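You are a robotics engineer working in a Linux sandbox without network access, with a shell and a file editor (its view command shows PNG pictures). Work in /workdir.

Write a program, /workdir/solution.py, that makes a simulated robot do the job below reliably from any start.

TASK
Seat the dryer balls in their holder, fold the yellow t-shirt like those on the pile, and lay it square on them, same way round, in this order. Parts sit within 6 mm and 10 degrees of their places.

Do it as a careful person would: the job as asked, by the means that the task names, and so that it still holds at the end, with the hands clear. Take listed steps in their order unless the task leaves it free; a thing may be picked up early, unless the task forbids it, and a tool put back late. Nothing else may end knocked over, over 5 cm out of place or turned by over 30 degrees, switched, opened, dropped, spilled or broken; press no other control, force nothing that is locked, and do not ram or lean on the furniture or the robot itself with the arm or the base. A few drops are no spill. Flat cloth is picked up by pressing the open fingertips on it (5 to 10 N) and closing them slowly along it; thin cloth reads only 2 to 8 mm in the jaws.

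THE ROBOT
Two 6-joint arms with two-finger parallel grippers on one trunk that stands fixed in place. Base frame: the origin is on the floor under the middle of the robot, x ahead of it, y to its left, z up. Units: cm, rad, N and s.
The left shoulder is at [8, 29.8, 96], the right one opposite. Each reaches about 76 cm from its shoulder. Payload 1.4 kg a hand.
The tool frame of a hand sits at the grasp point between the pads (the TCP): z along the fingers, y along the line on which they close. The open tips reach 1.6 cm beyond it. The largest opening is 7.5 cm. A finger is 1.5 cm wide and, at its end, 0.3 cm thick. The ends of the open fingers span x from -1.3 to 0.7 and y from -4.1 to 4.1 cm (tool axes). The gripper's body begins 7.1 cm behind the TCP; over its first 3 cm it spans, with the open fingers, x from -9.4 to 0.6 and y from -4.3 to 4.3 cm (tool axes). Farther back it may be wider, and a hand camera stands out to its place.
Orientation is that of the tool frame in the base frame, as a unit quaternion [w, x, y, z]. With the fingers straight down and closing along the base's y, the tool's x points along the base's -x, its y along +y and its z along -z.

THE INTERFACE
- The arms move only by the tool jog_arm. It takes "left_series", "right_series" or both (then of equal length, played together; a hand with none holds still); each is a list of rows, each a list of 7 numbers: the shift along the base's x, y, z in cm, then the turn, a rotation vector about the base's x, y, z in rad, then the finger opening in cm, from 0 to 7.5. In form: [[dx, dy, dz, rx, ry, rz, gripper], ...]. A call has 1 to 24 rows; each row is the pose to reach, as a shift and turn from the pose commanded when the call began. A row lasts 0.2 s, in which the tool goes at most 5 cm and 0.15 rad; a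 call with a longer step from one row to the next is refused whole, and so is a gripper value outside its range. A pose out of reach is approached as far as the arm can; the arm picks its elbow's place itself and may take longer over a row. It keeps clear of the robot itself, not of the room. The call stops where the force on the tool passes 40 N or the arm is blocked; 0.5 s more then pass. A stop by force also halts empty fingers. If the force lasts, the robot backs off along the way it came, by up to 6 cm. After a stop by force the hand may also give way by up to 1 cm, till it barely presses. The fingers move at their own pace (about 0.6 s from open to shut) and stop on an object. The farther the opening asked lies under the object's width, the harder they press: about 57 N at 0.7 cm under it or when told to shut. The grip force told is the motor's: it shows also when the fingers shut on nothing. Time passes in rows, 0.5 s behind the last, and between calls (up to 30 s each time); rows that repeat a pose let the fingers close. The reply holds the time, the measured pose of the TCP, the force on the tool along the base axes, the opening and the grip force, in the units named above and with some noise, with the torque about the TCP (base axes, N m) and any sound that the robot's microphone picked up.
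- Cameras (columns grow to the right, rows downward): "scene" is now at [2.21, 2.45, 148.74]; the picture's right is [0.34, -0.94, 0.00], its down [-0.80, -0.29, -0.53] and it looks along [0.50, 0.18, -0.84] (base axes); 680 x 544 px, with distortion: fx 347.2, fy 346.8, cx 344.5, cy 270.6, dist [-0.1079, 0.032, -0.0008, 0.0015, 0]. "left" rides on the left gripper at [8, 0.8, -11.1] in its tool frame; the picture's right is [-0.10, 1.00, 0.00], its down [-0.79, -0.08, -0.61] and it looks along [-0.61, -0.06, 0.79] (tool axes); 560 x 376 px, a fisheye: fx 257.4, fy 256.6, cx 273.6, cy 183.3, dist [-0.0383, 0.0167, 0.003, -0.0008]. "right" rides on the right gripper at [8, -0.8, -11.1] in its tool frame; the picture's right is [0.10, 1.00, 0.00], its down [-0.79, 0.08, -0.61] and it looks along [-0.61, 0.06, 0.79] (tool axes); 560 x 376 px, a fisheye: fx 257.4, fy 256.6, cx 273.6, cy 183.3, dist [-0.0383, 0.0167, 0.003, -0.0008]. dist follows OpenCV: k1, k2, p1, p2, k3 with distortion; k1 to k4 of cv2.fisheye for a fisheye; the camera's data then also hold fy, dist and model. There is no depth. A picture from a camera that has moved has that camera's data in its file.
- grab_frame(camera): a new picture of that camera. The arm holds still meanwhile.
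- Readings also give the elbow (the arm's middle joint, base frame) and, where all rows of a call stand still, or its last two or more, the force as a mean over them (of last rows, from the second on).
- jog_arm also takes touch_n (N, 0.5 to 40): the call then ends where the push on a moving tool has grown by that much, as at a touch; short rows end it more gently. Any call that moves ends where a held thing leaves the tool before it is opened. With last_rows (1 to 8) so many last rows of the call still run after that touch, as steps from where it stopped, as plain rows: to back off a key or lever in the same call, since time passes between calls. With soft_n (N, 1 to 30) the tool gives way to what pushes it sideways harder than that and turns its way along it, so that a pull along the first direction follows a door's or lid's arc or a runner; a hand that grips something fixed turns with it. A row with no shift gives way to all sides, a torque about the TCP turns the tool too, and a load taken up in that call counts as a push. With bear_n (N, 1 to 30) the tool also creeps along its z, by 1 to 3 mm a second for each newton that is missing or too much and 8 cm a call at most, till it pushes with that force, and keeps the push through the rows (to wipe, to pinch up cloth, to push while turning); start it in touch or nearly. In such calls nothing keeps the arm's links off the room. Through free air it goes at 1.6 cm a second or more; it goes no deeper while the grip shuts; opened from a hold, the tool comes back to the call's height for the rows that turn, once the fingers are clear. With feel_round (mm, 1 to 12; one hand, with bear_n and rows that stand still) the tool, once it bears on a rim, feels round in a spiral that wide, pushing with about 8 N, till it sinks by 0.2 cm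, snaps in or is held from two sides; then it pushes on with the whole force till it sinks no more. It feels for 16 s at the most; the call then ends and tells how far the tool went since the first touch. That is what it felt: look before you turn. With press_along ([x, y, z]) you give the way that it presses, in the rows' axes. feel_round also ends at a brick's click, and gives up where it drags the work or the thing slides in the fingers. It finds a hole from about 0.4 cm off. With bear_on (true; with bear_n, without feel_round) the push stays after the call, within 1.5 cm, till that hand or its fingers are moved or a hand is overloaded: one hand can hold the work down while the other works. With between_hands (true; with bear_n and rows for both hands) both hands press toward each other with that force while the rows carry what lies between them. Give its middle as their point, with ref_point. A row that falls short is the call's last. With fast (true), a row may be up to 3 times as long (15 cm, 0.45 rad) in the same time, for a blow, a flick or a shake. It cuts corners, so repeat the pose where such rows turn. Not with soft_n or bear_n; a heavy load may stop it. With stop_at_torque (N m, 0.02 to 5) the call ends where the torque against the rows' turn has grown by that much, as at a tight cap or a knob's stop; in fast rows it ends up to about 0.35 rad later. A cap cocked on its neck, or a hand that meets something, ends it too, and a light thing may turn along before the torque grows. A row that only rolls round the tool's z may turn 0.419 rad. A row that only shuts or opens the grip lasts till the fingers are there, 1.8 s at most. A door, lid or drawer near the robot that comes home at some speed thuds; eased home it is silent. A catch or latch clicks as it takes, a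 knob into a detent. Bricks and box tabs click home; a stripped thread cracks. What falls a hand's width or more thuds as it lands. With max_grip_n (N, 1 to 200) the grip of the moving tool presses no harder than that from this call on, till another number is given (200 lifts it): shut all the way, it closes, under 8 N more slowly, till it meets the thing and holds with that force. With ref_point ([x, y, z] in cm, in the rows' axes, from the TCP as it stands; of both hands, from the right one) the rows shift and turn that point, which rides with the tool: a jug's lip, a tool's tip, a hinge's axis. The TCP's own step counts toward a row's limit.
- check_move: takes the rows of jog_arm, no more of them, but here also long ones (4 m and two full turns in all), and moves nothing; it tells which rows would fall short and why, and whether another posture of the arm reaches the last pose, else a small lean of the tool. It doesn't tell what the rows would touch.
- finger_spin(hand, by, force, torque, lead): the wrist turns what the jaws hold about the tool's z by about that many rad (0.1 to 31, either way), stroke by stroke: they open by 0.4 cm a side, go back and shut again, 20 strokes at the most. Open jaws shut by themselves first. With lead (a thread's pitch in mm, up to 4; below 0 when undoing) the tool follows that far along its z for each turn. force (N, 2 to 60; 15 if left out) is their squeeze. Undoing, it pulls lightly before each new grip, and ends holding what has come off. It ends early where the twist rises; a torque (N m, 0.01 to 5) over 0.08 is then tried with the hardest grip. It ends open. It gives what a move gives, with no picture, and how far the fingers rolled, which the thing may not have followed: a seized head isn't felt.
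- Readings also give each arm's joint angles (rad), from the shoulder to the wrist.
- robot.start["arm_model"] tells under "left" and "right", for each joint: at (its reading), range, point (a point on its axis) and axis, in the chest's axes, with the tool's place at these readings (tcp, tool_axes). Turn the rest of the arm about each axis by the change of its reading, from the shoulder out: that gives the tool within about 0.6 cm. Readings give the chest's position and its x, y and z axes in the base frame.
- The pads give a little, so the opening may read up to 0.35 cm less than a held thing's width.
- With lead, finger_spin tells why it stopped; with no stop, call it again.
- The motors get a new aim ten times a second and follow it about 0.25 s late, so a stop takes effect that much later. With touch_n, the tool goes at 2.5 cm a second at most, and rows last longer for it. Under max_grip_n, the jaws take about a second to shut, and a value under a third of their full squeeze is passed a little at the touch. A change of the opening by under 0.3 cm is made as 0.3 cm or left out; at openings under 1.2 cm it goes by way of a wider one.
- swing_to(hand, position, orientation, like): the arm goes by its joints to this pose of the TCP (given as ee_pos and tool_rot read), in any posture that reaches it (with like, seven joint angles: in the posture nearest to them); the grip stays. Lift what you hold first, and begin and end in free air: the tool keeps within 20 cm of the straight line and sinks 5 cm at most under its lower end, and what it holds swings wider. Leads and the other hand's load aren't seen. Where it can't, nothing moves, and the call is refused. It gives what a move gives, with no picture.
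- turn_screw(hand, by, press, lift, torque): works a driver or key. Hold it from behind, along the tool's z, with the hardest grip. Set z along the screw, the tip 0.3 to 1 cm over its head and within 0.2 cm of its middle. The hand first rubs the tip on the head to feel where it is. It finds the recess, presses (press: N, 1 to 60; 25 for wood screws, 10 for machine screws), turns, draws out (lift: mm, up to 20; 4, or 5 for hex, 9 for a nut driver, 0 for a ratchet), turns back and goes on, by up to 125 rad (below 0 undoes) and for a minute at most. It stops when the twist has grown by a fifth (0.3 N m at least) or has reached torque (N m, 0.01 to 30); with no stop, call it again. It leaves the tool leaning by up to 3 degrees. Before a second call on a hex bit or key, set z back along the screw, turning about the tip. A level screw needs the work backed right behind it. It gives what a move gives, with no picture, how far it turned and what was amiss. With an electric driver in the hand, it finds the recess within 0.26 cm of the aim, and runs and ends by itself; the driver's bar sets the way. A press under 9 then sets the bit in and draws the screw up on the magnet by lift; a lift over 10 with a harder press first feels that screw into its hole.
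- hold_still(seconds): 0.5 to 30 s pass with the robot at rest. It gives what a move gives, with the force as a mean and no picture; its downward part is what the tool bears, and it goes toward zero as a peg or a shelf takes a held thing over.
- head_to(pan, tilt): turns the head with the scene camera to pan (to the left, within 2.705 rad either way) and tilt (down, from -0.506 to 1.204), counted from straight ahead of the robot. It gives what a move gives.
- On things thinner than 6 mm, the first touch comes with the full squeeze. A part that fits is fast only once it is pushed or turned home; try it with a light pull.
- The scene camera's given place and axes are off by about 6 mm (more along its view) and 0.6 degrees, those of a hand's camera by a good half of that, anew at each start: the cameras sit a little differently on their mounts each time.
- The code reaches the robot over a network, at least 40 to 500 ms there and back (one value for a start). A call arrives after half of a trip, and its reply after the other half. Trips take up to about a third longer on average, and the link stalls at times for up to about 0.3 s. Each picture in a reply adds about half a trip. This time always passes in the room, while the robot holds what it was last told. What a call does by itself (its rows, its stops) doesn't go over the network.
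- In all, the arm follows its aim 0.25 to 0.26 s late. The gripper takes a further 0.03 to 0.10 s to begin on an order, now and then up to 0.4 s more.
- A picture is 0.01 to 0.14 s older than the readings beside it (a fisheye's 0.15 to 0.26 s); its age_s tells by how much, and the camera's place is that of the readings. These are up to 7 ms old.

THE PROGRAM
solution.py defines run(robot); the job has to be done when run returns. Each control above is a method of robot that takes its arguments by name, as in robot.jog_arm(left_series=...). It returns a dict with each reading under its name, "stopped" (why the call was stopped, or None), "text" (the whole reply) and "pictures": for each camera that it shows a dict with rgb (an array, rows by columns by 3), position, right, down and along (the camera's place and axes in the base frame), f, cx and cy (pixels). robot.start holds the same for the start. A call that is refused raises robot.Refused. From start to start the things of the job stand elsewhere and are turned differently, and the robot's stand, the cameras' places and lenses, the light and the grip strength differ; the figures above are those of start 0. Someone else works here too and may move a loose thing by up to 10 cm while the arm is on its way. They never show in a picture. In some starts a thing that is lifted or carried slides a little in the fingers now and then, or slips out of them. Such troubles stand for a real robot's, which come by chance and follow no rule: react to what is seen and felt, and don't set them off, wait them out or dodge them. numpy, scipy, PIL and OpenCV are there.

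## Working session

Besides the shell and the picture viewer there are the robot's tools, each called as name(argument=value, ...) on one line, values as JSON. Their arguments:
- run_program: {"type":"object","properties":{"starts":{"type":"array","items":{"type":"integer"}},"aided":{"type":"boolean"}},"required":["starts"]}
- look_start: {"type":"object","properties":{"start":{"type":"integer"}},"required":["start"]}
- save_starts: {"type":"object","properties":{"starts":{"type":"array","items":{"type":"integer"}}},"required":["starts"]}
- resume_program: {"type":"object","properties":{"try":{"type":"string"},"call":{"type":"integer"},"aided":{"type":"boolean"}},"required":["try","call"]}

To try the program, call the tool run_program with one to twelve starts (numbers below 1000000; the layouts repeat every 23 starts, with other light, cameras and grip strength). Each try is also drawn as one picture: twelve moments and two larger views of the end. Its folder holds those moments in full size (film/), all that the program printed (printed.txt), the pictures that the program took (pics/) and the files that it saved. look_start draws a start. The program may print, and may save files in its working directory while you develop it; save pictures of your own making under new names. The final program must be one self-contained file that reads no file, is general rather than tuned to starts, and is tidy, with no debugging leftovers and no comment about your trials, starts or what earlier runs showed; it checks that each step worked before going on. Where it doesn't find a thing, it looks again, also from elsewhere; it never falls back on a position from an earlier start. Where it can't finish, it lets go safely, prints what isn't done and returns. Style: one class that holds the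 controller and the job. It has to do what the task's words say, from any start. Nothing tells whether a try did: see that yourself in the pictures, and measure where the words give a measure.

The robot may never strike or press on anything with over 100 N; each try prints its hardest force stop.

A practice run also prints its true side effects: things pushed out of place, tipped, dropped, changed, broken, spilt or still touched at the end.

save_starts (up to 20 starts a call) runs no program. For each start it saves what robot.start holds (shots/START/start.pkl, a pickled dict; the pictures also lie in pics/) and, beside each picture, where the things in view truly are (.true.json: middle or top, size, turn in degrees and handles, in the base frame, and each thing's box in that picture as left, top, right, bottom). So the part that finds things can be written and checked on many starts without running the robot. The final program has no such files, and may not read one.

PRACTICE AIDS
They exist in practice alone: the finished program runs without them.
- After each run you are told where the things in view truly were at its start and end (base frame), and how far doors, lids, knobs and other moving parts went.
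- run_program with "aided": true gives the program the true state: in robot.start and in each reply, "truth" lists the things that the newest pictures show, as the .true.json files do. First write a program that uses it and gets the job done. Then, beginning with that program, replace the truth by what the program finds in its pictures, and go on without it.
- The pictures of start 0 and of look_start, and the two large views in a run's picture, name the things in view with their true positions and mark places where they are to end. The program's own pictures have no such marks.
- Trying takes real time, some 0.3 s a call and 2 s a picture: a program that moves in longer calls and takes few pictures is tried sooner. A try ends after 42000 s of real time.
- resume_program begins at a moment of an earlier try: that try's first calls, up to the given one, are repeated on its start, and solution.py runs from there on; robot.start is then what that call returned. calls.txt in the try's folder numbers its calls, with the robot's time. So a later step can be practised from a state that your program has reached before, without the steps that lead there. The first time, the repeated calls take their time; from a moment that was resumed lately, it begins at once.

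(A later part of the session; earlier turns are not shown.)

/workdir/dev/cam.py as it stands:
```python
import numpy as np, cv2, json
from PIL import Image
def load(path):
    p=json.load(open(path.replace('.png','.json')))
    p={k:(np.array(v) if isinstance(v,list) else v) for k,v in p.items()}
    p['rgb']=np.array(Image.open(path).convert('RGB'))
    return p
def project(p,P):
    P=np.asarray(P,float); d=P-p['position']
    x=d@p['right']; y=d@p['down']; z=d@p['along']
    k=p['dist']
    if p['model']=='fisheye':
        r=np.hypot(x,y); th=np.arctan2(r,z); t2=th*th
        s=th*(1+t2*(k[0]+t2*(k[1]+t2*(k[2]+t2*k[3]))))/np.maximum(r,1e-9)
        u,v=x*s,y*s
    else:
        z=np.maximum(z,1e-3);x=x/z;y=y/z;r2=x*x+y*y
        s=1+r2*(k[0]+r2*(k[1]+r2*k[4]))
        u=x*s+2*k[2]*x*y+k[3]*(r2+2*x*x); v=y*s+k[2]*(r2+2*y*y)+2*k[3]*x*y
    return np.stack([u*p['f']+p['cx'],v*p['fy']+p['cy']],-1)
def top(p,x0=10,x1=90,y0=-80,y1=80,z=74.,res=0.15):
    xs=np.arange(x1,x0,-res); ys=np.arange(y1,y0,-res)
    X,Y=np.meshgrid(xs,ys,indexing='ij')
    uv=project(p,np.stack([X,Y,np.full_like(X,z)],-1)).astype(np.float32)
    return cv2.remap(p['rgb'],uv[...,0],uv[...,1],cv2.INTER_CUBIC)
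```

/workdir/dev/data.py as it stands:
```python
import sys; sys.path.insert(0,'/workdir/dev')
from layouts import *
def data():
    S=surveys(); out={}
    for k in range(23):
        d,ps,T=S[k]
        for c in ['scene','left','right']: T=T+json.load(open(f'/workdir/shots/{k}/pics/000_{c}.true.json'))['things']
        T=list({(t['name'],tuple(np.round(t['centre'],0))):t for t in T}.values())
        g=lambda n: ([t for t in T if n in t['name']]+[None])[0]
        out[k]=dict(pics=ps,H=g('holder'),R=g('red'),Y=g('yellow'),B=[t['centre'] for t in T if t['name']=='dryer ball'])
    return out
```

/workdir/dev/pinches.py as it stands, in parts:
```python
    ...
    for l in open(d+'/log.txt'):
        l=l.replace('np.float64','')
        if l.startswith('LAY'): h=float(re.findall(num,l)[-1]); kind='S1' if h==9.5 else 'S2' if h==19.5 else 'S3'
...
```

View /tmp/a.png

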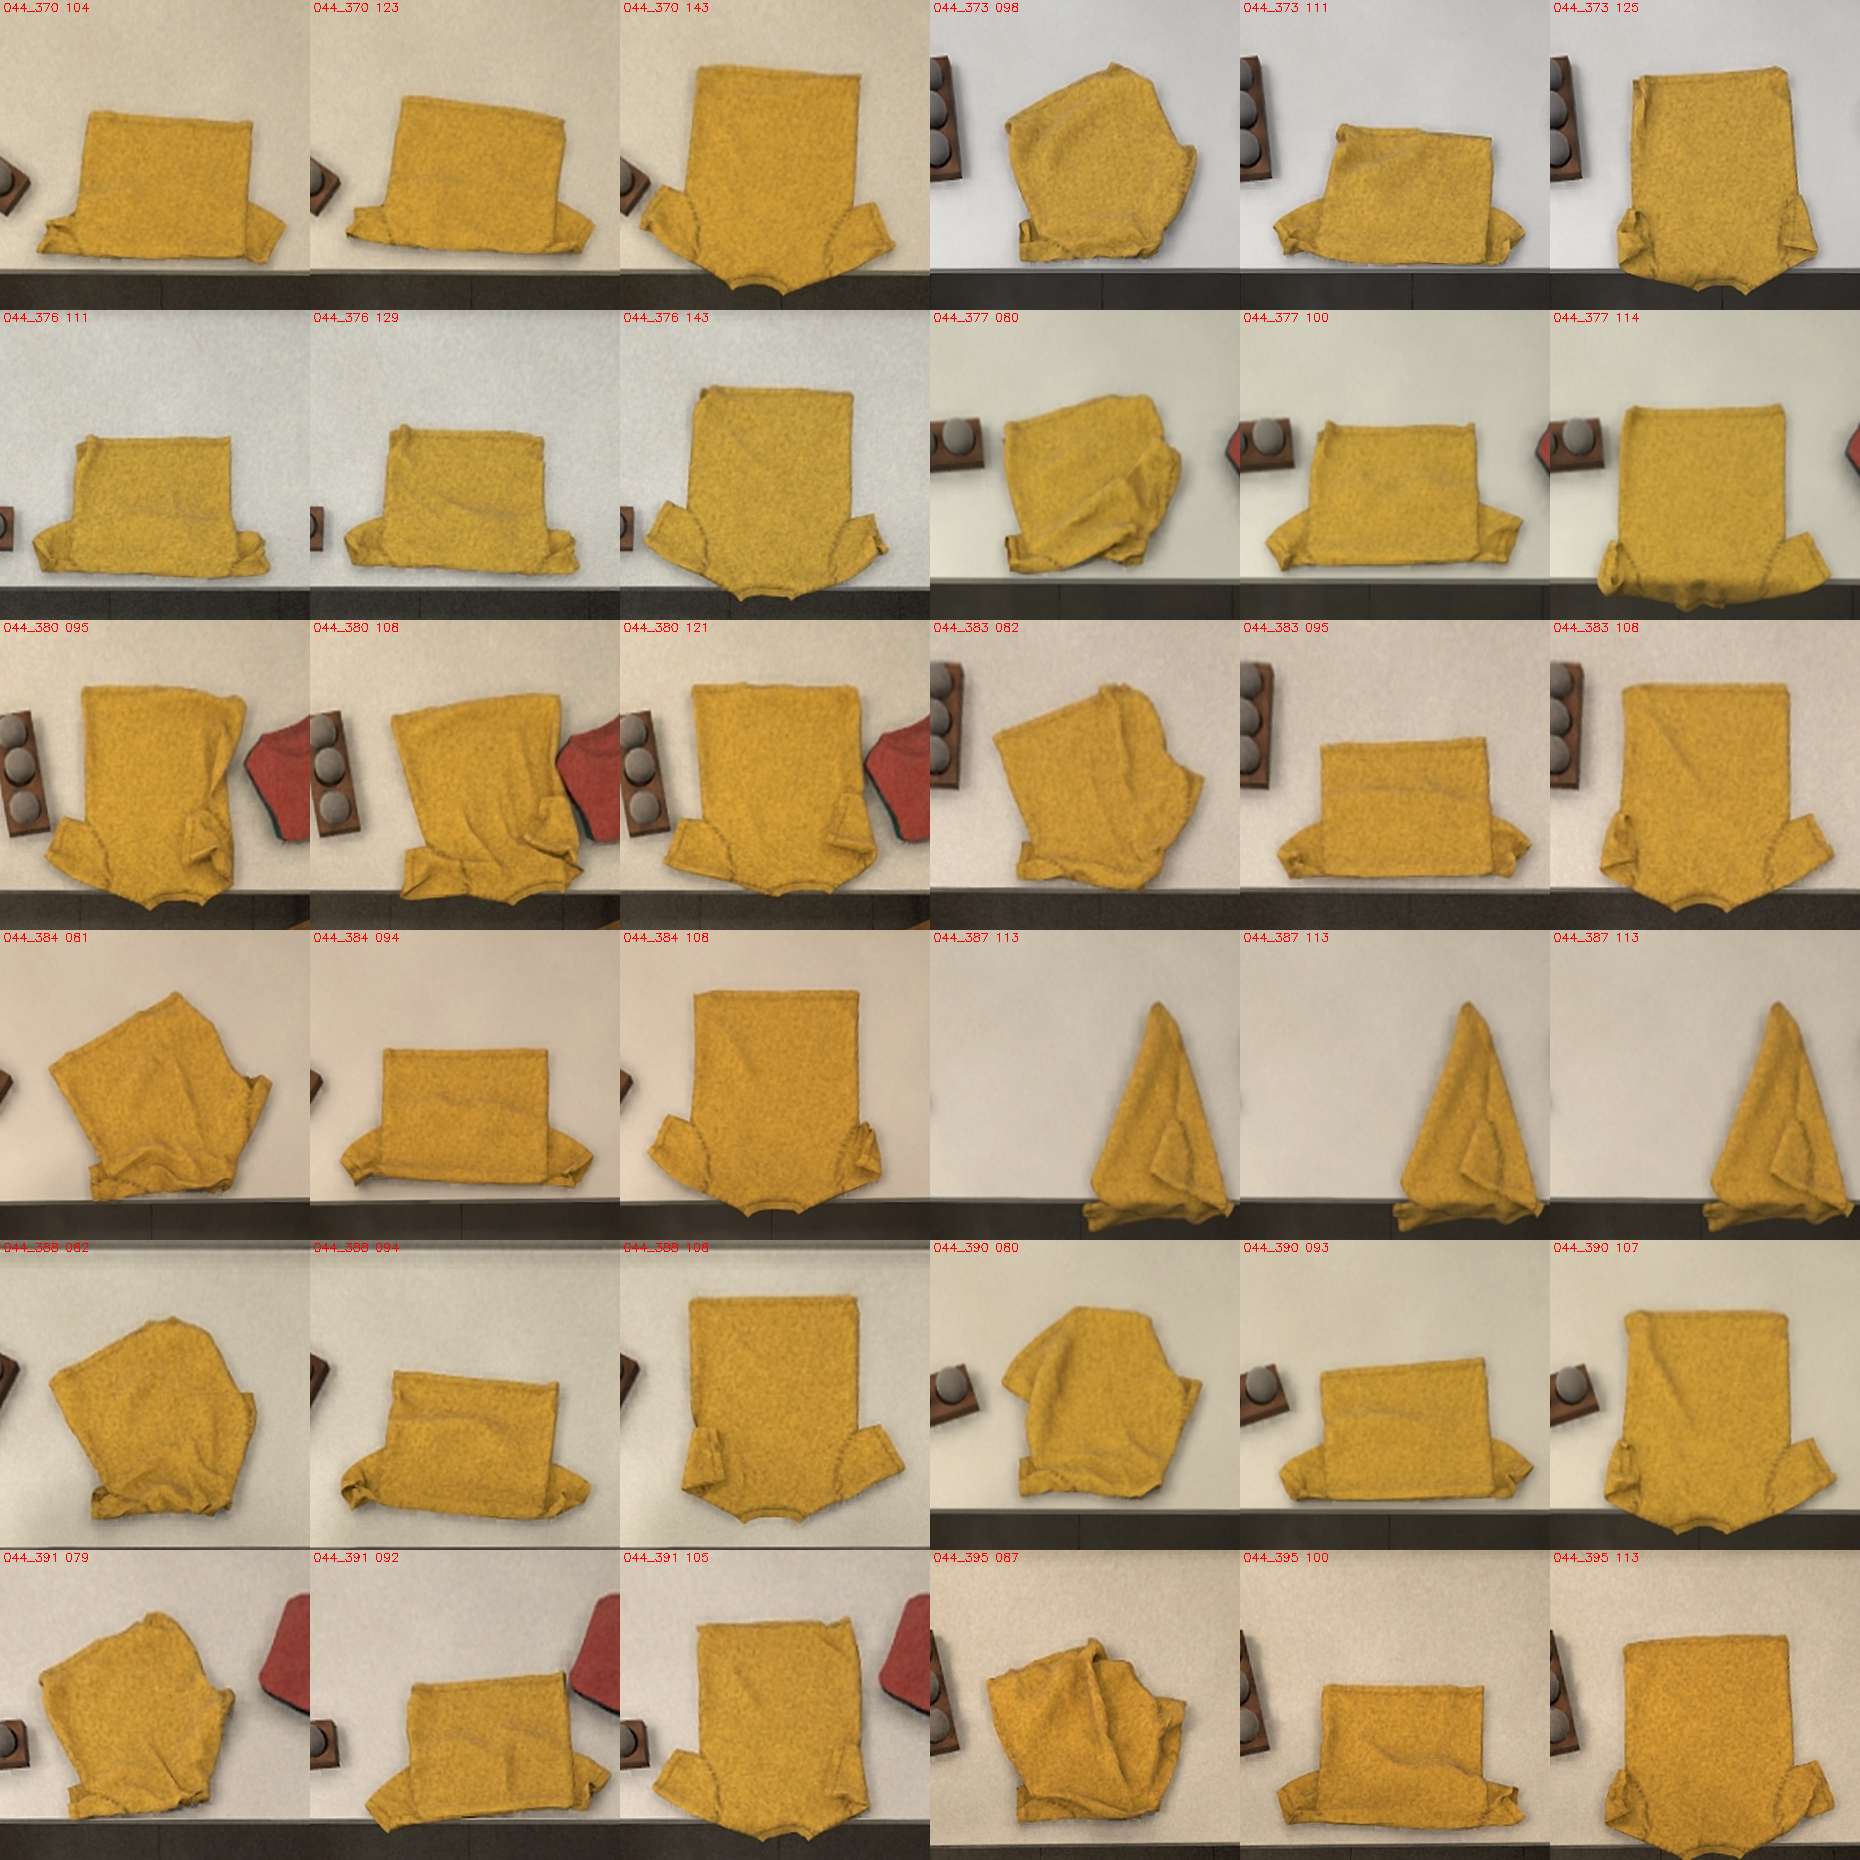

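```bash
cd /workdir; cut -c1-420 runs/044_start384/log.txt | sed -n '/LANE/,$p' | sed 's/np.float64//g; s/array//g; s/  */ /g'
```

```text
LANE -2.0 gap 5.1 hem 63.0 edge 27.6 reach 58.99
LOOK 74.7 253 area 298 [{'centre': [42.9, -7.6, 76.4], 'corners': [[46.9, 4.1, 74.2], [33.5, -5.3, 75.1], [37.3, -15.4, 78.0], [53.5, -15.8, 74.4]], 'top_z': 81.0, 'own_corners': [[41.5, -5.2, 74.2], [37.8, -0.2, 74.3], [40.0, 0.4, 74.4], [47.9, -12.8, 74.1]], 'lies_open': 0.26, 'neck': [45.1, 4.2, 74.2]}]
LOOK 74.7 254 area 293 [{'centre': [42.9, -7.6, 76.4], 'corners': [[46.9, 4.1, 74.2], [33.5, -5.3, 75.1], [37.3, -15.4, 78.0], [53.5, -15.8, 74.4]], 'top_z': 81.0, 'own_corners': [[41.5, -5.2, 74.2], [37.8, -0.2, 74.3], [40.0, 0.4, 74.4], [47.9, -12.8, 74.1]], 'lies_open': 0.26, 'neck': [45.1, 4.2, 74.2]}]
HEAP [44.4 -6.6] turn 147.0 goal [43.1 -2. ]
LOOK 92.6 596 area 311 [{'centre': [44.4, -4.1, 76.0], 'corners': [[44.6, 9.6, 74.3], [33.5, -10.0, 74.2], [47.0, -13.4, 74.2], [52.9, -3.0, 78.3]], 'top_z': 80.1, 'own_corners': [[43.5, -6.6, 74.1], [42.5, -13.2, 74.5], [40.8, -11.8, 74.4], [46.5, 3.3, 74.2]], 'lies_open': 0.26, 'neck': [34.8, -11.3, 74.2]}]
HEAP [45.3 -3.3] turn 18.0 goal [43.1 -2. ]
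LAY [([46.2, 9.2]), ([37.3, -9.4])] ((9.5), (-9.5))
 stance [(30, 0, 0), (120, 10, 10)] gap 6.25 cost 4.0
 shift left [-0.9 -0.5] + [ 0.4 -0.4] n 161 cost 0.14
 touch left [45.3 8.6 74.2] target [45.3 8.7 73.4] goal [45.7 8.3] [-0.1, 0.4, 3.4]
 shift right [-0.7 -0.1] + [-0.7 0.4] n 169 cost 0.29
 touch right [36.8 -9.4 74.9] target [36.6 -9.5 73.5] goal [35.8 -8.8] [-2.5, -1.2, 8.0]
 closed left 104.8 [46.2 7.6 74.1] [-1.2, 0.2, 5.0] 0.4
 closed right 104.8 [36. -8.6 74.8] [-0.2, -0.6, 5.6] 0.48
 drawn True 111.5 [(([30.4, 6.6, 75.1]), 0.38, [1.2, -0.4, 0.6]), (([ 29.3, -11. , 75.7]), 0.44, [1.9, 0.9, -0.3])]
LOOK 119.7 1089 area 874 [{'centre': [40.9, -5.1, 74.7], 'corners': [[49.5, 15.7, 74.9], [26.5, 8.2, 74.7], [28.9, -15.7, 75.7], [62.7, -6.9, 74.5]], 'top_z': 77.6, 'own_corners': [[49.5, 15.7, 74.9], [60.8, -6.1, 74.2], [46.5, -16.5, 74.1], [32.3, 7.7, 74.1]], 'lies_open': 0.73, 'neck': [28.2, -13.3, 74.9]}]
LAY [([28.6, 8. ]), ([ 47.8, -20.8])] [ 19.5 -19.5]
 stance [(-45, 0, 0), (45, 0, 0)] gap 14.99 cost 0.0
 shift left no edge
 touch left [27.9 7.3 74.3] target [28. 7.3 73.4] goal [28. 7.3] [0.2, 0.6, 6.8]
 shift right [-1.1 0.1] + [ 0. -0.6] n 201 cost 0.21
 touch right [ 46.8 -20.6 74.1] target [ 46.7 -20.7 73.4] goal [ 46.7 -21.3] [-0.9, 0.3, 4.6]
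 closed left 129.2 [28.2 7.4 74.3] [0.6, -0.1, 7.9] 0.28
 closed right 129.2 [ 46.2 -21.2 74. ] [-0.3, 0.3, 6.2] 0.28
 drawn True 135.4 [(([30.9, 15.8, 75.1]), 0.28, [0.8, -1.9, -0.4]), (([ 30.6, -21. , 74.8]), 0.28, [2.2, 2.3, 0.2])]
LOOK 141.2 1488 area 765 [{'centre': [38.0, -2.6, 74.6], 'corners': [[52.5, 11.2, 75.1], [29.2, 16.6, 74.3], [28.6, -21.6, 74.6], [52.1, -17.3, 74.5]], 'top_z': 77.0, 'own_corners': [[52.5, 11.2, 75.1], [52.1, -17.3, 74.5], [34.8, -24.0, 74.1], [34.3, 18.2, 74.1]], 'lies_open': 0.64, 'neck': [41.8, -3.4, 74.2]}]
 frame [53.9 -0.5] 182.0 W 31.95 L 24.41 fill 0.92
LAY [([52.8, 11. ]), ([ 52.8, -15. ])] ((13.200000000000184), (-13.200000000000184))
 stance [(-75, 10, 25), (75, 0, 21)] gap 6.26 cost 4.0
 shift left [-0.6 -0.7] + [-0.4 -0.1] n 268 cost 0.18
 touch left [52.3 10.2 74.5] target [52.2 10.3 73.8] goal [51.8 9.9] [1.2, -0.1, 3.2]
 shift right [-1.1 -0.3] + [ 0.4 -0.2] n 218 cost 0.13
 touch right [ 51.8 -15.1 74.2] target [ 51.7 -15.3 73.5] goal [ 52.1 -15.5] [-2.1, -0.8, 1.9]
 closed left 152.5 [51.4 10. 74.4] [-1.0, 0.5, 5.3] 0.32
 closed right 152.5 [ 52. -15.5 74.1] [-1.0, -0.5, 4.2] 0.2
 drawn True 159.8 [(([60.5, 10.1, 75.6]), 0.32, [-1.1, 1.0, 0.3]), (([ 61. , -15.6, 75.6]), 0.2, [0.6, 0.5, 0.5])]
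LOOK 166.7 1925 area 1154 [{'centre': [42.7, -2.5, 74.3], 'corners': [[62.2, 11.1, 75.0], [33.4, 18.1, 74.4], [29.9, -20.2, 74.8], [62.1, -17.6, 74.8]], 'top_z': 76.9, 'own_corners': [[62.2, 11.1, 75.0], [62.1, -17.6, 74.8], [32.2, -17.8, 76.1], [34.3, 18.6, 75.5]], 'lies_open': 0.96, 'neck': [25.5, -2.4, 73.4]}]
 axis [63.9 -2.2] 179.59 L 38.96 [(2, 14.2, 14.2), (8, 14.0, 14.0), (14, 14.1, 14.1), (20, 14.5, 14.3), (26, 21.3, 17.5), (31, 20.4, 18.4)]
 body [63.9 -2.3] 179.59 misfit 0.2 38.81
 axis [63.9 -2.2] 179.59 L 38.96 [(2, 14.2, 14.2), (8, 14.0, 14.0), (14, 14.1, 14.1), (20, 14.5, 14.3), (26, 21.3, 17.5), (31, 20.4, 18.4)]
 body [63.9 -2.3] 179.59 misfit 0.2 38.81
SIDE left left 1.75 12.84 4.96 r 59.45
SIDE left right 28.0 20.45 -0.65 r 56.94
 stance [(-19, 28, 37), (53, 43, 43)] gap 5.72 cost 49.85
 stance [(58, 20, 20)] gap 99 cost 19.84
 shift right [-0.9 -0.4] + [-0.3 1.7] n 209 cost 0.38
 touch right [35.1 18.3 75.8] target [35.1 18. 74.2] goal [35.1 20.2] [0.0, 0.7, 5.8]
 closed right 178.3 [35.3 20.4 75.8] [1.3, 1.9, 5.9] 0.26
 drawn True 180.3 [(([34.8, 12.2, 77.4]), 0.24, [0.5, 1.8, -0.7])]
 shift left [-0.9 -0.8] + [ 0.1 -0.2] n 143 cost 0.13
 touch left [61.9 9.7 74.7] target [61.3 9.8 73.7] goal [62. 9.4] [-1.7, 0.4, 2.5]
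 closed left 189.9 [62.3 9. 74.7] [-4.7, 1.8, 5.2] 0.18
 drawn True 192.6 [(([35.1, -0.8, 77.5]), 0.24, [0.7, -0.2, 0.7]), (([62. , 1.7, 77.1]), 0.18, [-2.9, 1.6, 0.6])]
 fold edge [9.2 8.9 8.9 8.7 8.7 8.7 8.5 8.5 8.2 8.2 8.4 8.4 8.6 9. ] [([35.1, -0.8, 77.5]), ([62. , 1.7, 77.1])]
 more {'left': (1.246625917391036), 'right': (0.341388378275731)} {'left': (8.1), 'right': (8.1)}
 drawn True 193.8 [(([35. , -1.1, 77.4]), 0.24, [0.0, 0.2, 0.9]), (([61.9, 0.4, 76.8]), 0.18, [-1.3, 1.5, 0.8])]
 fold edge [8.4 8.5 8.5 8.5 8.5 8.3 8.3 8.1 8. 8.2 8.2 8.4 8.6 8.8] [([35. , -1.1, 77.4]), ([61.9, 0.4, 76.8])]
 more {'left': (0.16622099249124744), 'right': (0.1615315927826586)} {'left': (8.1), 'right': (8.1)}
LOOK 205.6 2721 area 860 [{'centre': [43.9, -4.6, 74.6], 'corners': [[64.0, 5.3, 74.3], [27.9, 6.3, 75.1], [31.0, -19.4, 74.8], [63.1, -16.9, 75.0]], 'top_z': 78.9, 'own_corners': [[62.9, 0.5, 75.6], [63.1, -16.9, 75.0], [33.4, -17.0, 76.1], [34.8, -2.4, 75.8]], 'lies_open': 0.71, 'neck': [26.8, -1.8, 74.2]}]
 edges [8.4 8.6 8.8 8.8 8.6 8.8 8.8 8.5 8.5 8.3 8.3 8.3 8.3 8.5 8.6 8.8] [13.8 13.6 13.7 17.4]
 axis [65.1 -4.8] 174.27 L 39.02 [(2, 11.2, 11.3), (8, 10.7, 11.9), (14, 10.0, 12.4), (20, 9.4, 13.1), (26, 8.6, 17.1), (31, 8.3, 17.9)]
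 body [65.1 -1.6] 179.77 misfit 0.22 38.81
SIDE right right 1.27 12.98 4.82 r 59.82
SIDE right left 26.46 15.88 3.92 r 57.53
 stance [(15, 28, 34), (-53, 50, 50)] gap 5.28 cost 56.36
 stance [(-55, 28, 28)] gap 99 cost 31.36
 shift left [-0.9 -0.8] + [-0.3 0.2] n 172 cost 0.48
 touch left [ 37.9 -18.6 75.2] target [ 37.7 -18.2 74.4] goal [ 38.1 -18.7] [-0.7, 0.9, 2.6]
 closed left 215.6 [ 38.3 -19.4 75.1] [-1.5, 1.3, 4.6] 0.38
 drawn True 217.4 [(([ 37.9, -15.3, 77.1]), 0.38, [1.2, -2.7, -1.0])]
 shift right [-0.9 -0.4] + [-1. -1.6] n 138 cost 0.21
 touch right [ 63.2 -14.9 75.5] target [ 62.9 -15. 74.5] goal [ 62.8 -16.3] [-1.3, -0.5, 2.7]
 closed right 226.8 [ 62.9 -16.1 75.4] [0.4, 0.6, 3.8] 0.22
 drawn True 229.3 [(([38. , -6.9, 76.9]), 0.38, [-0.9, -0.1, 1.5]), (([62.5, -8.3, 77.4]), 0.22, [0.9, 0.1, 0.6])]
 fold edge [8.4 8.4 8.4 8.6 8.5 8.7 8.5 8.5 8.5 8.5 8.3 8.3 8.3 8.1] [([38. , -6.9, 76.9]), ([62.5, -8.3, 77.4])]
 more {'right': (0.4370869952217653), 'left': (0.09926235046029674)} {'right': (8.165696462328151), 'left': (8.096068476627982)}
LOOK 236.7 3225 area 586 [{'centre': [44.5, -3.5, 74.8], 'corners': [[28.5, 5.5, 75.1], [27.1, -9.6, 75.3], [64.2, -11.1, 74.9], [64.9, 3.4, 75.4]], 'top_z': 78.8, 'own_corners': [[63.8, -1.6, 75.5], [63.3, -4.9, 75.5], [33.4, -6.6, 76.7], [35.1, -2.8, 75.7]], 'lies_open': 0.49, 'neck': [27.1, -2.6, 74.2]}]
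 edges [8.4 8.6 8.6 8.6 8.6 8.6 8.8 8.6 8.6 8.7 8.5 8.5 8.5 8.7 8.5 8.3] [6.2 6.6 6.8 6.9]
 axis [65.8 -2.6] 179.01 L 38.71 [(2, 7.2, 7.4), (8, 7.5, 7.7), (14, 7.4, 8.0), (20, 7.5, 7.9), (26, 7.6, 7.8), (31, 7.7, 7.7)]
HALF left 38.71 pull 6.82 35.11 -6.34
HALF right 38.71 pull 6.82 35.51 6.07
 stance [(-76, 20, 22), (74, 28, 28)] gap 4.24 cost 51.23
 shift left [-0.9 -0.8] + [0.7 0.5] n 165 cost 0.17
 touch left [30.4 3. 74.6] target [29.9 3.5 73.6] goal [30.8 3.5] [-2.5, 1.6, 9.6]
 shift right no edge
 touch right [29.3 -8.5 75.2] target [29.3 -8.5 73.7] goal [29.5 -7.9] [-4.2, -6.1, 22.1]
 closed left 247.1 [31.1 3.2 74.5] [-1.0, 2.5, 8.6] 0.62
 closed right 247.1 [29.1 -8. 75.3] [-3.9, -4.4, 17.4] 0.5
 drawn True 248.9 [(([26.1, 3.9, 81.2]), 0.34, [1.7, -1.5, -0.1]), (([24.9, -8.3, 81.7]), 0.48, [1.2, 2.3, -0.5])]
 hem -0.15 [-7.9 6.4]
 drawn True 252.2 [(([55.3, 5.1, 77.3]), 0.34, [-0.2, 0.0, 0.4]), (([55. , -8. , 77.9]), 0.5, [-4.2, -1.1, 0.4])]
LOOK 264.6 3729 area 286 [{'centre': [50.4, -2.5, 75.6], 'corners': [[58.3, 6.6, 76.6], [42.6, 5.8, 75.5], [41.2, -9.2, 75.8], [58.0, -10.4, 74.7]], 'top_z': 78.9, 'own_corners': [[57.7, -1.0, 75.4], [57.4, -4.1, 74.9], [47.6, -8.2, 74.9], [50.6, -1.3, 74.5]], 'lies_open': 0.24, 'neck': [59.5, -0.8, 75.2]}]
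 packet [52.6 -1.5] -1.17 L 20.15 W 16.86 fill 0.84
SURVEY 264.6 3731 edge 27.6 holder [50.5 33.3] 58.92 0.79 pile [ 48.7 -48.8] -24.0 1.06
 packet [52.3 -1.4] -1.26 L 20.14 W 16.86 fill 0.84
 tow bend 18.44 ok True len 67.37 max x 62.95 r 59.05
DRAG [43.6 -7.8] [ 38.2 -51.3] turn -22.74 lift 14.5
 stance [(-54, 0, 0)] gap 99 cost 0.0
 shift right [-0.9 -0.4] + [-0.6 0.7] n 206 cost 0.2
 touch right [42.9 -7.8 75.2] target [42.7 -8.2 73.5] goal [42.3 -7.4] [-1.5, -1.4, 8.9]
 closed right 274.2 [43.1 -6.8 75.3] [0.5, -1.2, 6.4] 0.42
 drawn True 280.8 [(([ 60.1, -48. , 88.7]), 0.4, [-2.9, 1.1, -0.6])]
 drawn True 283.9 [(([ 43.2, -49.5, 88.6]), 0.36, [1.5, 0.0, -0.3])]
 drawn True 286.1 [(([ 37.2, -51. , 79.9]), 0.36, [2.3, 0.1, 0.4])]
LOOK 286.1 4551 area 278 [{'centre': [45.9, -47.0, 79.5], 'corners': [[41.4, -36.6, 78.1], [36.7, -50.3, 78.4], [52.0, -56.5, 81.2], [57.5, -42.3, 80.6]], 'top_z': 82.2, 'own_corners': [[54.2, -48.0, 79.2], [52.0, -51.5, 79.4], [41.3, -51.0, 78.9], [47.0, -45.9, 78.6]], 'lies_open': 0.25, 'neck': [54.9, -49.5, 78.7]}, {'centre': [47.6, -49.7, 77.0], 'size': [18.0, 19.9, 2.0], 'yaw': -115.0, 'tilt': 0, 'foot_top_z': [
 packet [ 48. -46.1] -22.88 L 21.01 W 16.25 fill 0.81
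WATCH [-1.8 2.2] 1.12 21.01 16.25 short -0.09 aside -1.13
 drawn True 288.7 [(([ 37.3, -51.9, 79.9]), 0.36, [0.2, -1.3, 0.5])]
LOOK 288.7 4663 area 282 [{'centre': [45.8, -47.3, 79.4], 'corners': [[40.7, -36.9, 78.4], [37.2, -51.9, 78.5], [52.4, -56.9, 80.9], [57.4, -42.0, 80.0]], 'top_z': 81.9, 'own_corners': [[54.1, -47.9, 79.2], [52.1, -51.5, 79.2], [41.5, -51.2, 78.9], [46.8, -46.1, 78.6]], 'lies_open': 0.25, 'neck': [54.9, -49.7, 78.5]}, {'centre': [47.6, -49.8, 77.0], 'size': [18.0, 19.9, 2.0], 'yaw': -115.0, 'tilt': 0, 'foot_top_z': [
 packet [ 47.8 -46.4] -20.48 L 20.73 W 16.8 fill 0.81
WATCH [-1.9 1.9] 3.52 20.73 16.8 short -0.34 aside -0.4
LOOK 293.4 4752 area 308 [{'centre': [45.8, -47.2, 79.4], 'corners': [[40.7, -36.9, 78.3], [35.4, -50.7, 80.1], [52.1, -57.2, 80.8], [57.4, -42.0, 79.8]], 'top_z': 81.8, 'own_corners': [[54.1, -47.9, 79.2], [52.2, -51.4, 79.0], [41.5, -51.2, 78.9], [46.8, -46.1, 78.6]], 'lies_open': 0.26, 'neck': [54.8, -49.9, 78.5]}, {'centre': [47.6, -49.8, 77.0], 'size': [18.0, 19.9, 2.0], 'yaw': -115.0, 'tilt': 0, 'foot_top_z': [
 packet [ 47.5 -46.5] -20.22 L 20.65 W 17.26 fill 0.87
RESULT [-2. 1.6] 3.78 20.65 17.26
```

```bash
cd /workdir; cat dev/sides.py; cat dev/lib.py | head -60; cat dev/mock2.py
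```

```text
"""sides.py RUN_startS... : all scene pictures from the flat shirt to the strip"""
import sys,glob,os,re
sys.path.insert(0,'/workdir/dev')
from cam import *
S=int(os.environ.get('S',270)); D=float(os.environ.get('D',50)); C=int(os.environ.get('C',7)); rows=[]
for r in sys.argv[1:]:
    d=glob.glob(f'/workdir/runs/{r}*')[0]; log=open(d+'/log.txt').read()
    pre,post=log.split('SIDE',1); t0=float(re.findall(r'LOOK (\S+)',pre)[-1])
    o=re.findall(r'body \[ *(\S+) +(\S+?) *\]',pre)[-1]; x,y=float(o[0])-18,float(o[1])
    t1=float(re.findall(r'LOOK (\S+)',re.split('HALF|axis.*\n.*\nSLIDE',post)[0])[-1])
    ts=[float(l.split()[1]) for l in open(d+'/calls.txt') if 'grab_frame' in l]
    ps=sorted(p for p in glob.glob(d+'/pics/*.png') if not os.path.basename(p).startswith('000')); ts=ts[len(ts)-len(ps):]
    ims=[]
    for t,p in zip(ts,ps):
        if 'scene' in p and t0-0.06<=t<=t1+1.2:
            im=top(load(p),x0=x-D/2,x1=x+D/2,y0=y-D/2,y1=y+D/2,res=D/S,z=74.5)[:S,:S].copy()
            cv2.putText(im,os.path.basename(d).replace('start','')+' '+os.path.basename(p)[:3],(3,11),0,0.38,(255,0,0),1); ims.append(im)
    ims=ims[:C]; rows.append(np.hstack(ims+[ims[0]*0]*(C-len(ims))))
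Image.fromarray(np.vstack(rows)).save('/tmp/a.png')
def wrap(a): return (a+180)%360-180
class Job(Core):
    def axes(s,yaw,width=None,side=0):
        s.o,s.u,w,s.L=s.frame(yaw,width,side); s.v=perp(s.u); s.yaw=ang(s.u); s.C=np.c_[(s.view.C-s.o)@s.u,(s.view.C-s.o)@s.v]
        print('  edges',[(a,*np.round([s.C[abs(s.C[:,0]-a)<.5,1].min(),s.C[abs(s.C[:,0]-a)<.5,1].max()],1).tolist()) for a in(2,10,18,26,32) if a<s.L-1]); return w
    def W(s,a,b,z=74): return at(s.o+s.u*a+s.v*b,z)
    def sleeve(s,h,slope=0):
        sg=-SIDE[h]; C=s.C*[1,sg]; up=C[(C[:,0]>16)&(C[:,1]>14.5)]
        k=up[:,1]-slope*up[:,0]; q=up[k>k.max()-0.9].mean(0); q=s.inward(s.W(q[0],sg*q[1])[:2],0.9); q=V((q-s.o)@s.u,(q-s.o)@s.v*sg); print('  sleeve',h,q); return q
    def flap(s,h,pts,roll=35,**kw):
        sg=-SIDE[h]; n=len(pts)
        return s.carry({h:[s.W(a,sg*b,74+z) for a,b,z in pts]},{h:wrap(s.yaw+180)},speed=3.2,span=30,away={h:V(0,-1.5*SIDE[h])},spin=[Rot.from_rotvec(V(1,0,0)*SIDE[h]*np.radians(roll*max(0,k-1)/(n-2))) for k in range(n)],**kw)
    def arc(s,a,e,a1,e1,z1=1.9):
        m=(e+e1)/2; r=(e-e1)/2
        return [(a,e,0)]+[(a+(a1-a)*t/180,m+r*np.cos(np.radians(t)),0.8+r*0.95*np.sin(np.radians(t))) for t in (35,80,130)]+[(a1,e1,z1)]
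    def packet(s,yaw):
        C=s.view.C; a=min(yaw+np.arange(-40,41.),key=lambda a:np.ptp(C@dirn(a))*np.ptp(C@dirn(a+90))); u=dirn(a); A=C@u; B=C@perp(u)
        c=u*(A.min()+A.max())/2+perp(u)*(B.min()+B.max())/2; print('  packet',c,a,round(np.ptp(B),1),round(np.ptp(A),1)); return c,u,np.ptp(B),np.ptp(A)
def trail(p0,th0,p1,th1,ell):
    g=np.arange(-40,41,2.); K=(p0+p1)/2+np.stack(np.meshgrid(g,g),-1).reshape(-1,2); t=np.linspace(0,1,41)[:,None,None]
    P=(1-t)**3*p0+3*t*(1-t)**2*(p0+K)/2+3*t*t*(1-t)*K+t**3*p1; th=np.full(len(K),np.radians(th0)); TH=[th]; side=0; length=0
    for d in np.diff(P,axis=0):
        a=np.arctan2(d[:,1],d[:,0])-th; ds=np.linalg.norm(d,axis=1); th=th+ds*np.sin(a)/ell; TH.append(th); side=np.maximum(side,1-np.cos(a)); length=length+ds
    k=(abs(wrap(np.degrees(th)-th1))+25*side+0.2*length).argmin()
    print('  trail',K[k],wrap(np.degrees(th[k])-th1),np.degrees(np.arccos(1-side[k])),length[k])
    return [(P[i,k],np.degrees(TH[i][k])) for i in range(0,41,4)]
"""kinematic stand-in: mock2.py layouts..."""
import pickle,numpy as np,sys,os,builtins,time
sys.path.insert(0,'/workdir/dev')
from data import data
from cam import load
from scipy.spatial.transform import Rotation as Rot
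D=data()
class Refused(Exception): pass
def turned(path,c,c1,a=0):
    p=load('/workdir/runs/'+path+'_scene.png'); R=Rot.from_euler('z',a,degrees=True)
    p['position']=R.apply(p['position']-[*c,0])+[*c1,0]
    for k in('right','down','along'): p[k]=R.apply(p[k])
    return p
class Mock:
    Refused=Refused
    def __init__(s,st,g):
        s.start=pickle.load(open(f'/workdir/shots/{st}/start.pkl','rb')); s.n={k:v for k,v in s.start.items()}; s.g=g; s.st=st; s.tag=''; s.cmd={h:np.array(s.n[h+'_ee_pos']) for h in('left','right')}
    def check_move(s,**kw): return {'text':'every row is in reach'}
    def jog_arm(s,**kw):
        n=dict(s.n); g=s.g
        for h in('left','right'):
            rows=kw.get(h+'_series')
            if not rows: continue
            assert len(rows)<=24
            p=s.cmd[h];q=n[h+'_tool_rot'];R=Rot.from_quat([*q[1:],q[0]]); pr=np.zeros(7); bad=[]; low=[]
            for r in np.array(rows):
                assert np.linalg.norm(r[:3]-pr[:3])<=5 and (Rot.from_rotvec(r[3:6])*Rot.from_rotvec(pr[3:6]).inv()).magnitude()<=.15 and 0<=r[6]<=7.5,(r,pr,s.tag)
                pr=r; Q=Rot.from_rotvec(r[3:6])*R; tip=p+r[:3]+Q.apply(g['TIP']); m=g['posture'](h,tip,Q)
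                if g['trunk_gap'](tip,Q)<0.5: bad.append((np.round(tip),round(g['trunk_gap'](tip,Q),1),'TRUNK'))
                if m[0]<0.0: bad.append((np.round(tip),round(m[0],2)))
                t=tip.copy(); t[2]=max(t[2],74.3); low.append(s.job.headroom(t,Q))
            if bad: print('  UNREACH',s.tag,h,len(bad),min(bad,key=lambda b:b[1]))
            if min(low)<0.8: print('  LOW',s.tag,h,round(min(low),1))
            q=Q.as_quat(); s.cmd[h]=p+pr[:3]; n[h+'_ee_pos']=list(p+pr[:3]+[0,0,max(0,74.3-tip[2])]); n[h+'_tool_rot']=[q[3],*q[:3]]; n[h+'_opening']=4.6 if pr[6]==4.0 and s.tag=='balls' else max(pr[6],.3); N=len(rows)
        n['t']=round(n['t']+N*.2+.7,1); n['stopped']=None; s.n=n; return n
    def head_to(s,**kw): return s.n
    def grab_frame(s,camera):
        P=dict(s.start['pictures']); j=s.job; t=s.tag; to=(j.hem,j.lane)
        P['scene']={'turn_heap':lambda:turned('016_start85/pics/042',(44,-4),(j.front+12,j.lane)),
          'shake_out_heap':lambda:turned('016_start85/pics/054',(63,0),(j.front+32,j.lane)),'hang_by_sleeves':lambda:turned('030_start255/pics/200',(56.4,-11),(max(j.edge-.5,26)+21.5,j.lane)),
          'hang_by_hem':lambda:turned('018_start85/pics/078',(66.2,-3.3),to),'fold_sideleft':lambda:turned('018_start85/pics/094',(66.2,-3.3),to),
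          'fold_cornerleft':lambda:turned('018_start85/pics/094',(66.2,-3.3),to),'fold_sideright':lambda:turned('015_start85/pics/106',(66.5,-3.3),to),
          'fold_cornerright':lambda:turned('015_start85/pics/106',(66.5,-3.3),to),'fold_in_half':lambda:turned('030_start255/pics/271',(59.5,-13.5),(max(57,j.edge+23),j.lane)) if s.n["left_opening"]==2 else turned('015_start85/pics/106',(66.5,-3.3),to),
          'drag_onto_pile':lambda:turned('021_start85/pics/142',(47.6,-49.7),j.pile.centre,j.pile.yaw+40)}.get(t,lambda:D[s.st]['pics'][0])()
        return {'pictures':P}
for st in map(int,sys.argv[1:]):
    g={}; exec(open('/workdir/solution.py').read(),g)
    if not os.environ.get('V'): g['note']=lambda *a: print(' ',m.tag,*[round(float(x),1) if isinstance(x,float) else x for x in a]) if a[0] in('FAILED','SLIDE','  NOT THERE','  NO STANCE','LANE','CORNER') or a[0]=='  stance' and (a[-1]>75 or a[-3]<2.5 or 'half' in m.tag) else None
    g['START']=int(os.environ.get('ST',0))
    print('==',st); m=Mock(st,g); J=g['LaundryJob']; j=m.job=J(m)
    for name in 'turn_heap shake_out_heap hang_by_sleeves hang_by_hem fold_side fold_in_half drag_onto_pile'.split():
        def w(*a,f=getattr(j,name),name=name,**k):
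            m.tag=name+(('left' if m.tag=='hang_by_hem' else 'right') if name in('fold_side',) else ''); r=f(*a,**k)
            if name=='shake_out_heap': m.tag=name
            return r
        setattr(j,name,w)
    se=j.side_edge
    j.side_edge=lambda f,h,lo,hi: 8 if (lo,hi) in((1,7),(24,32)) else se(f,h,lo,hi)
    def sl(spots,yaws,way,*a,f=j.slide):
        f(spots,yaws,way,*a); j.hem+=way[0]; j.lane+=way[1]
    j.slide=sl
    def balls():
        j.survey(); m.tag='balls'; j.ball_in_view=lambda p,place: place; j.holder_in_view=lambda p: j.holder; B=j.find_loose_balls()
        for k,b in enumerate(B):
            j.find_loose_balls=lambda:[b]
            j.fetch_ball(); j.seat_ball(k); j.park('left','right')
        m.tag=''; j.survey=lambda:(j.park('left','right'),j.look())
    j.seat_balls=balls; t=time.time()
    j.run(); print(m.n['t'],'cpu',round(time.time()-t))
```

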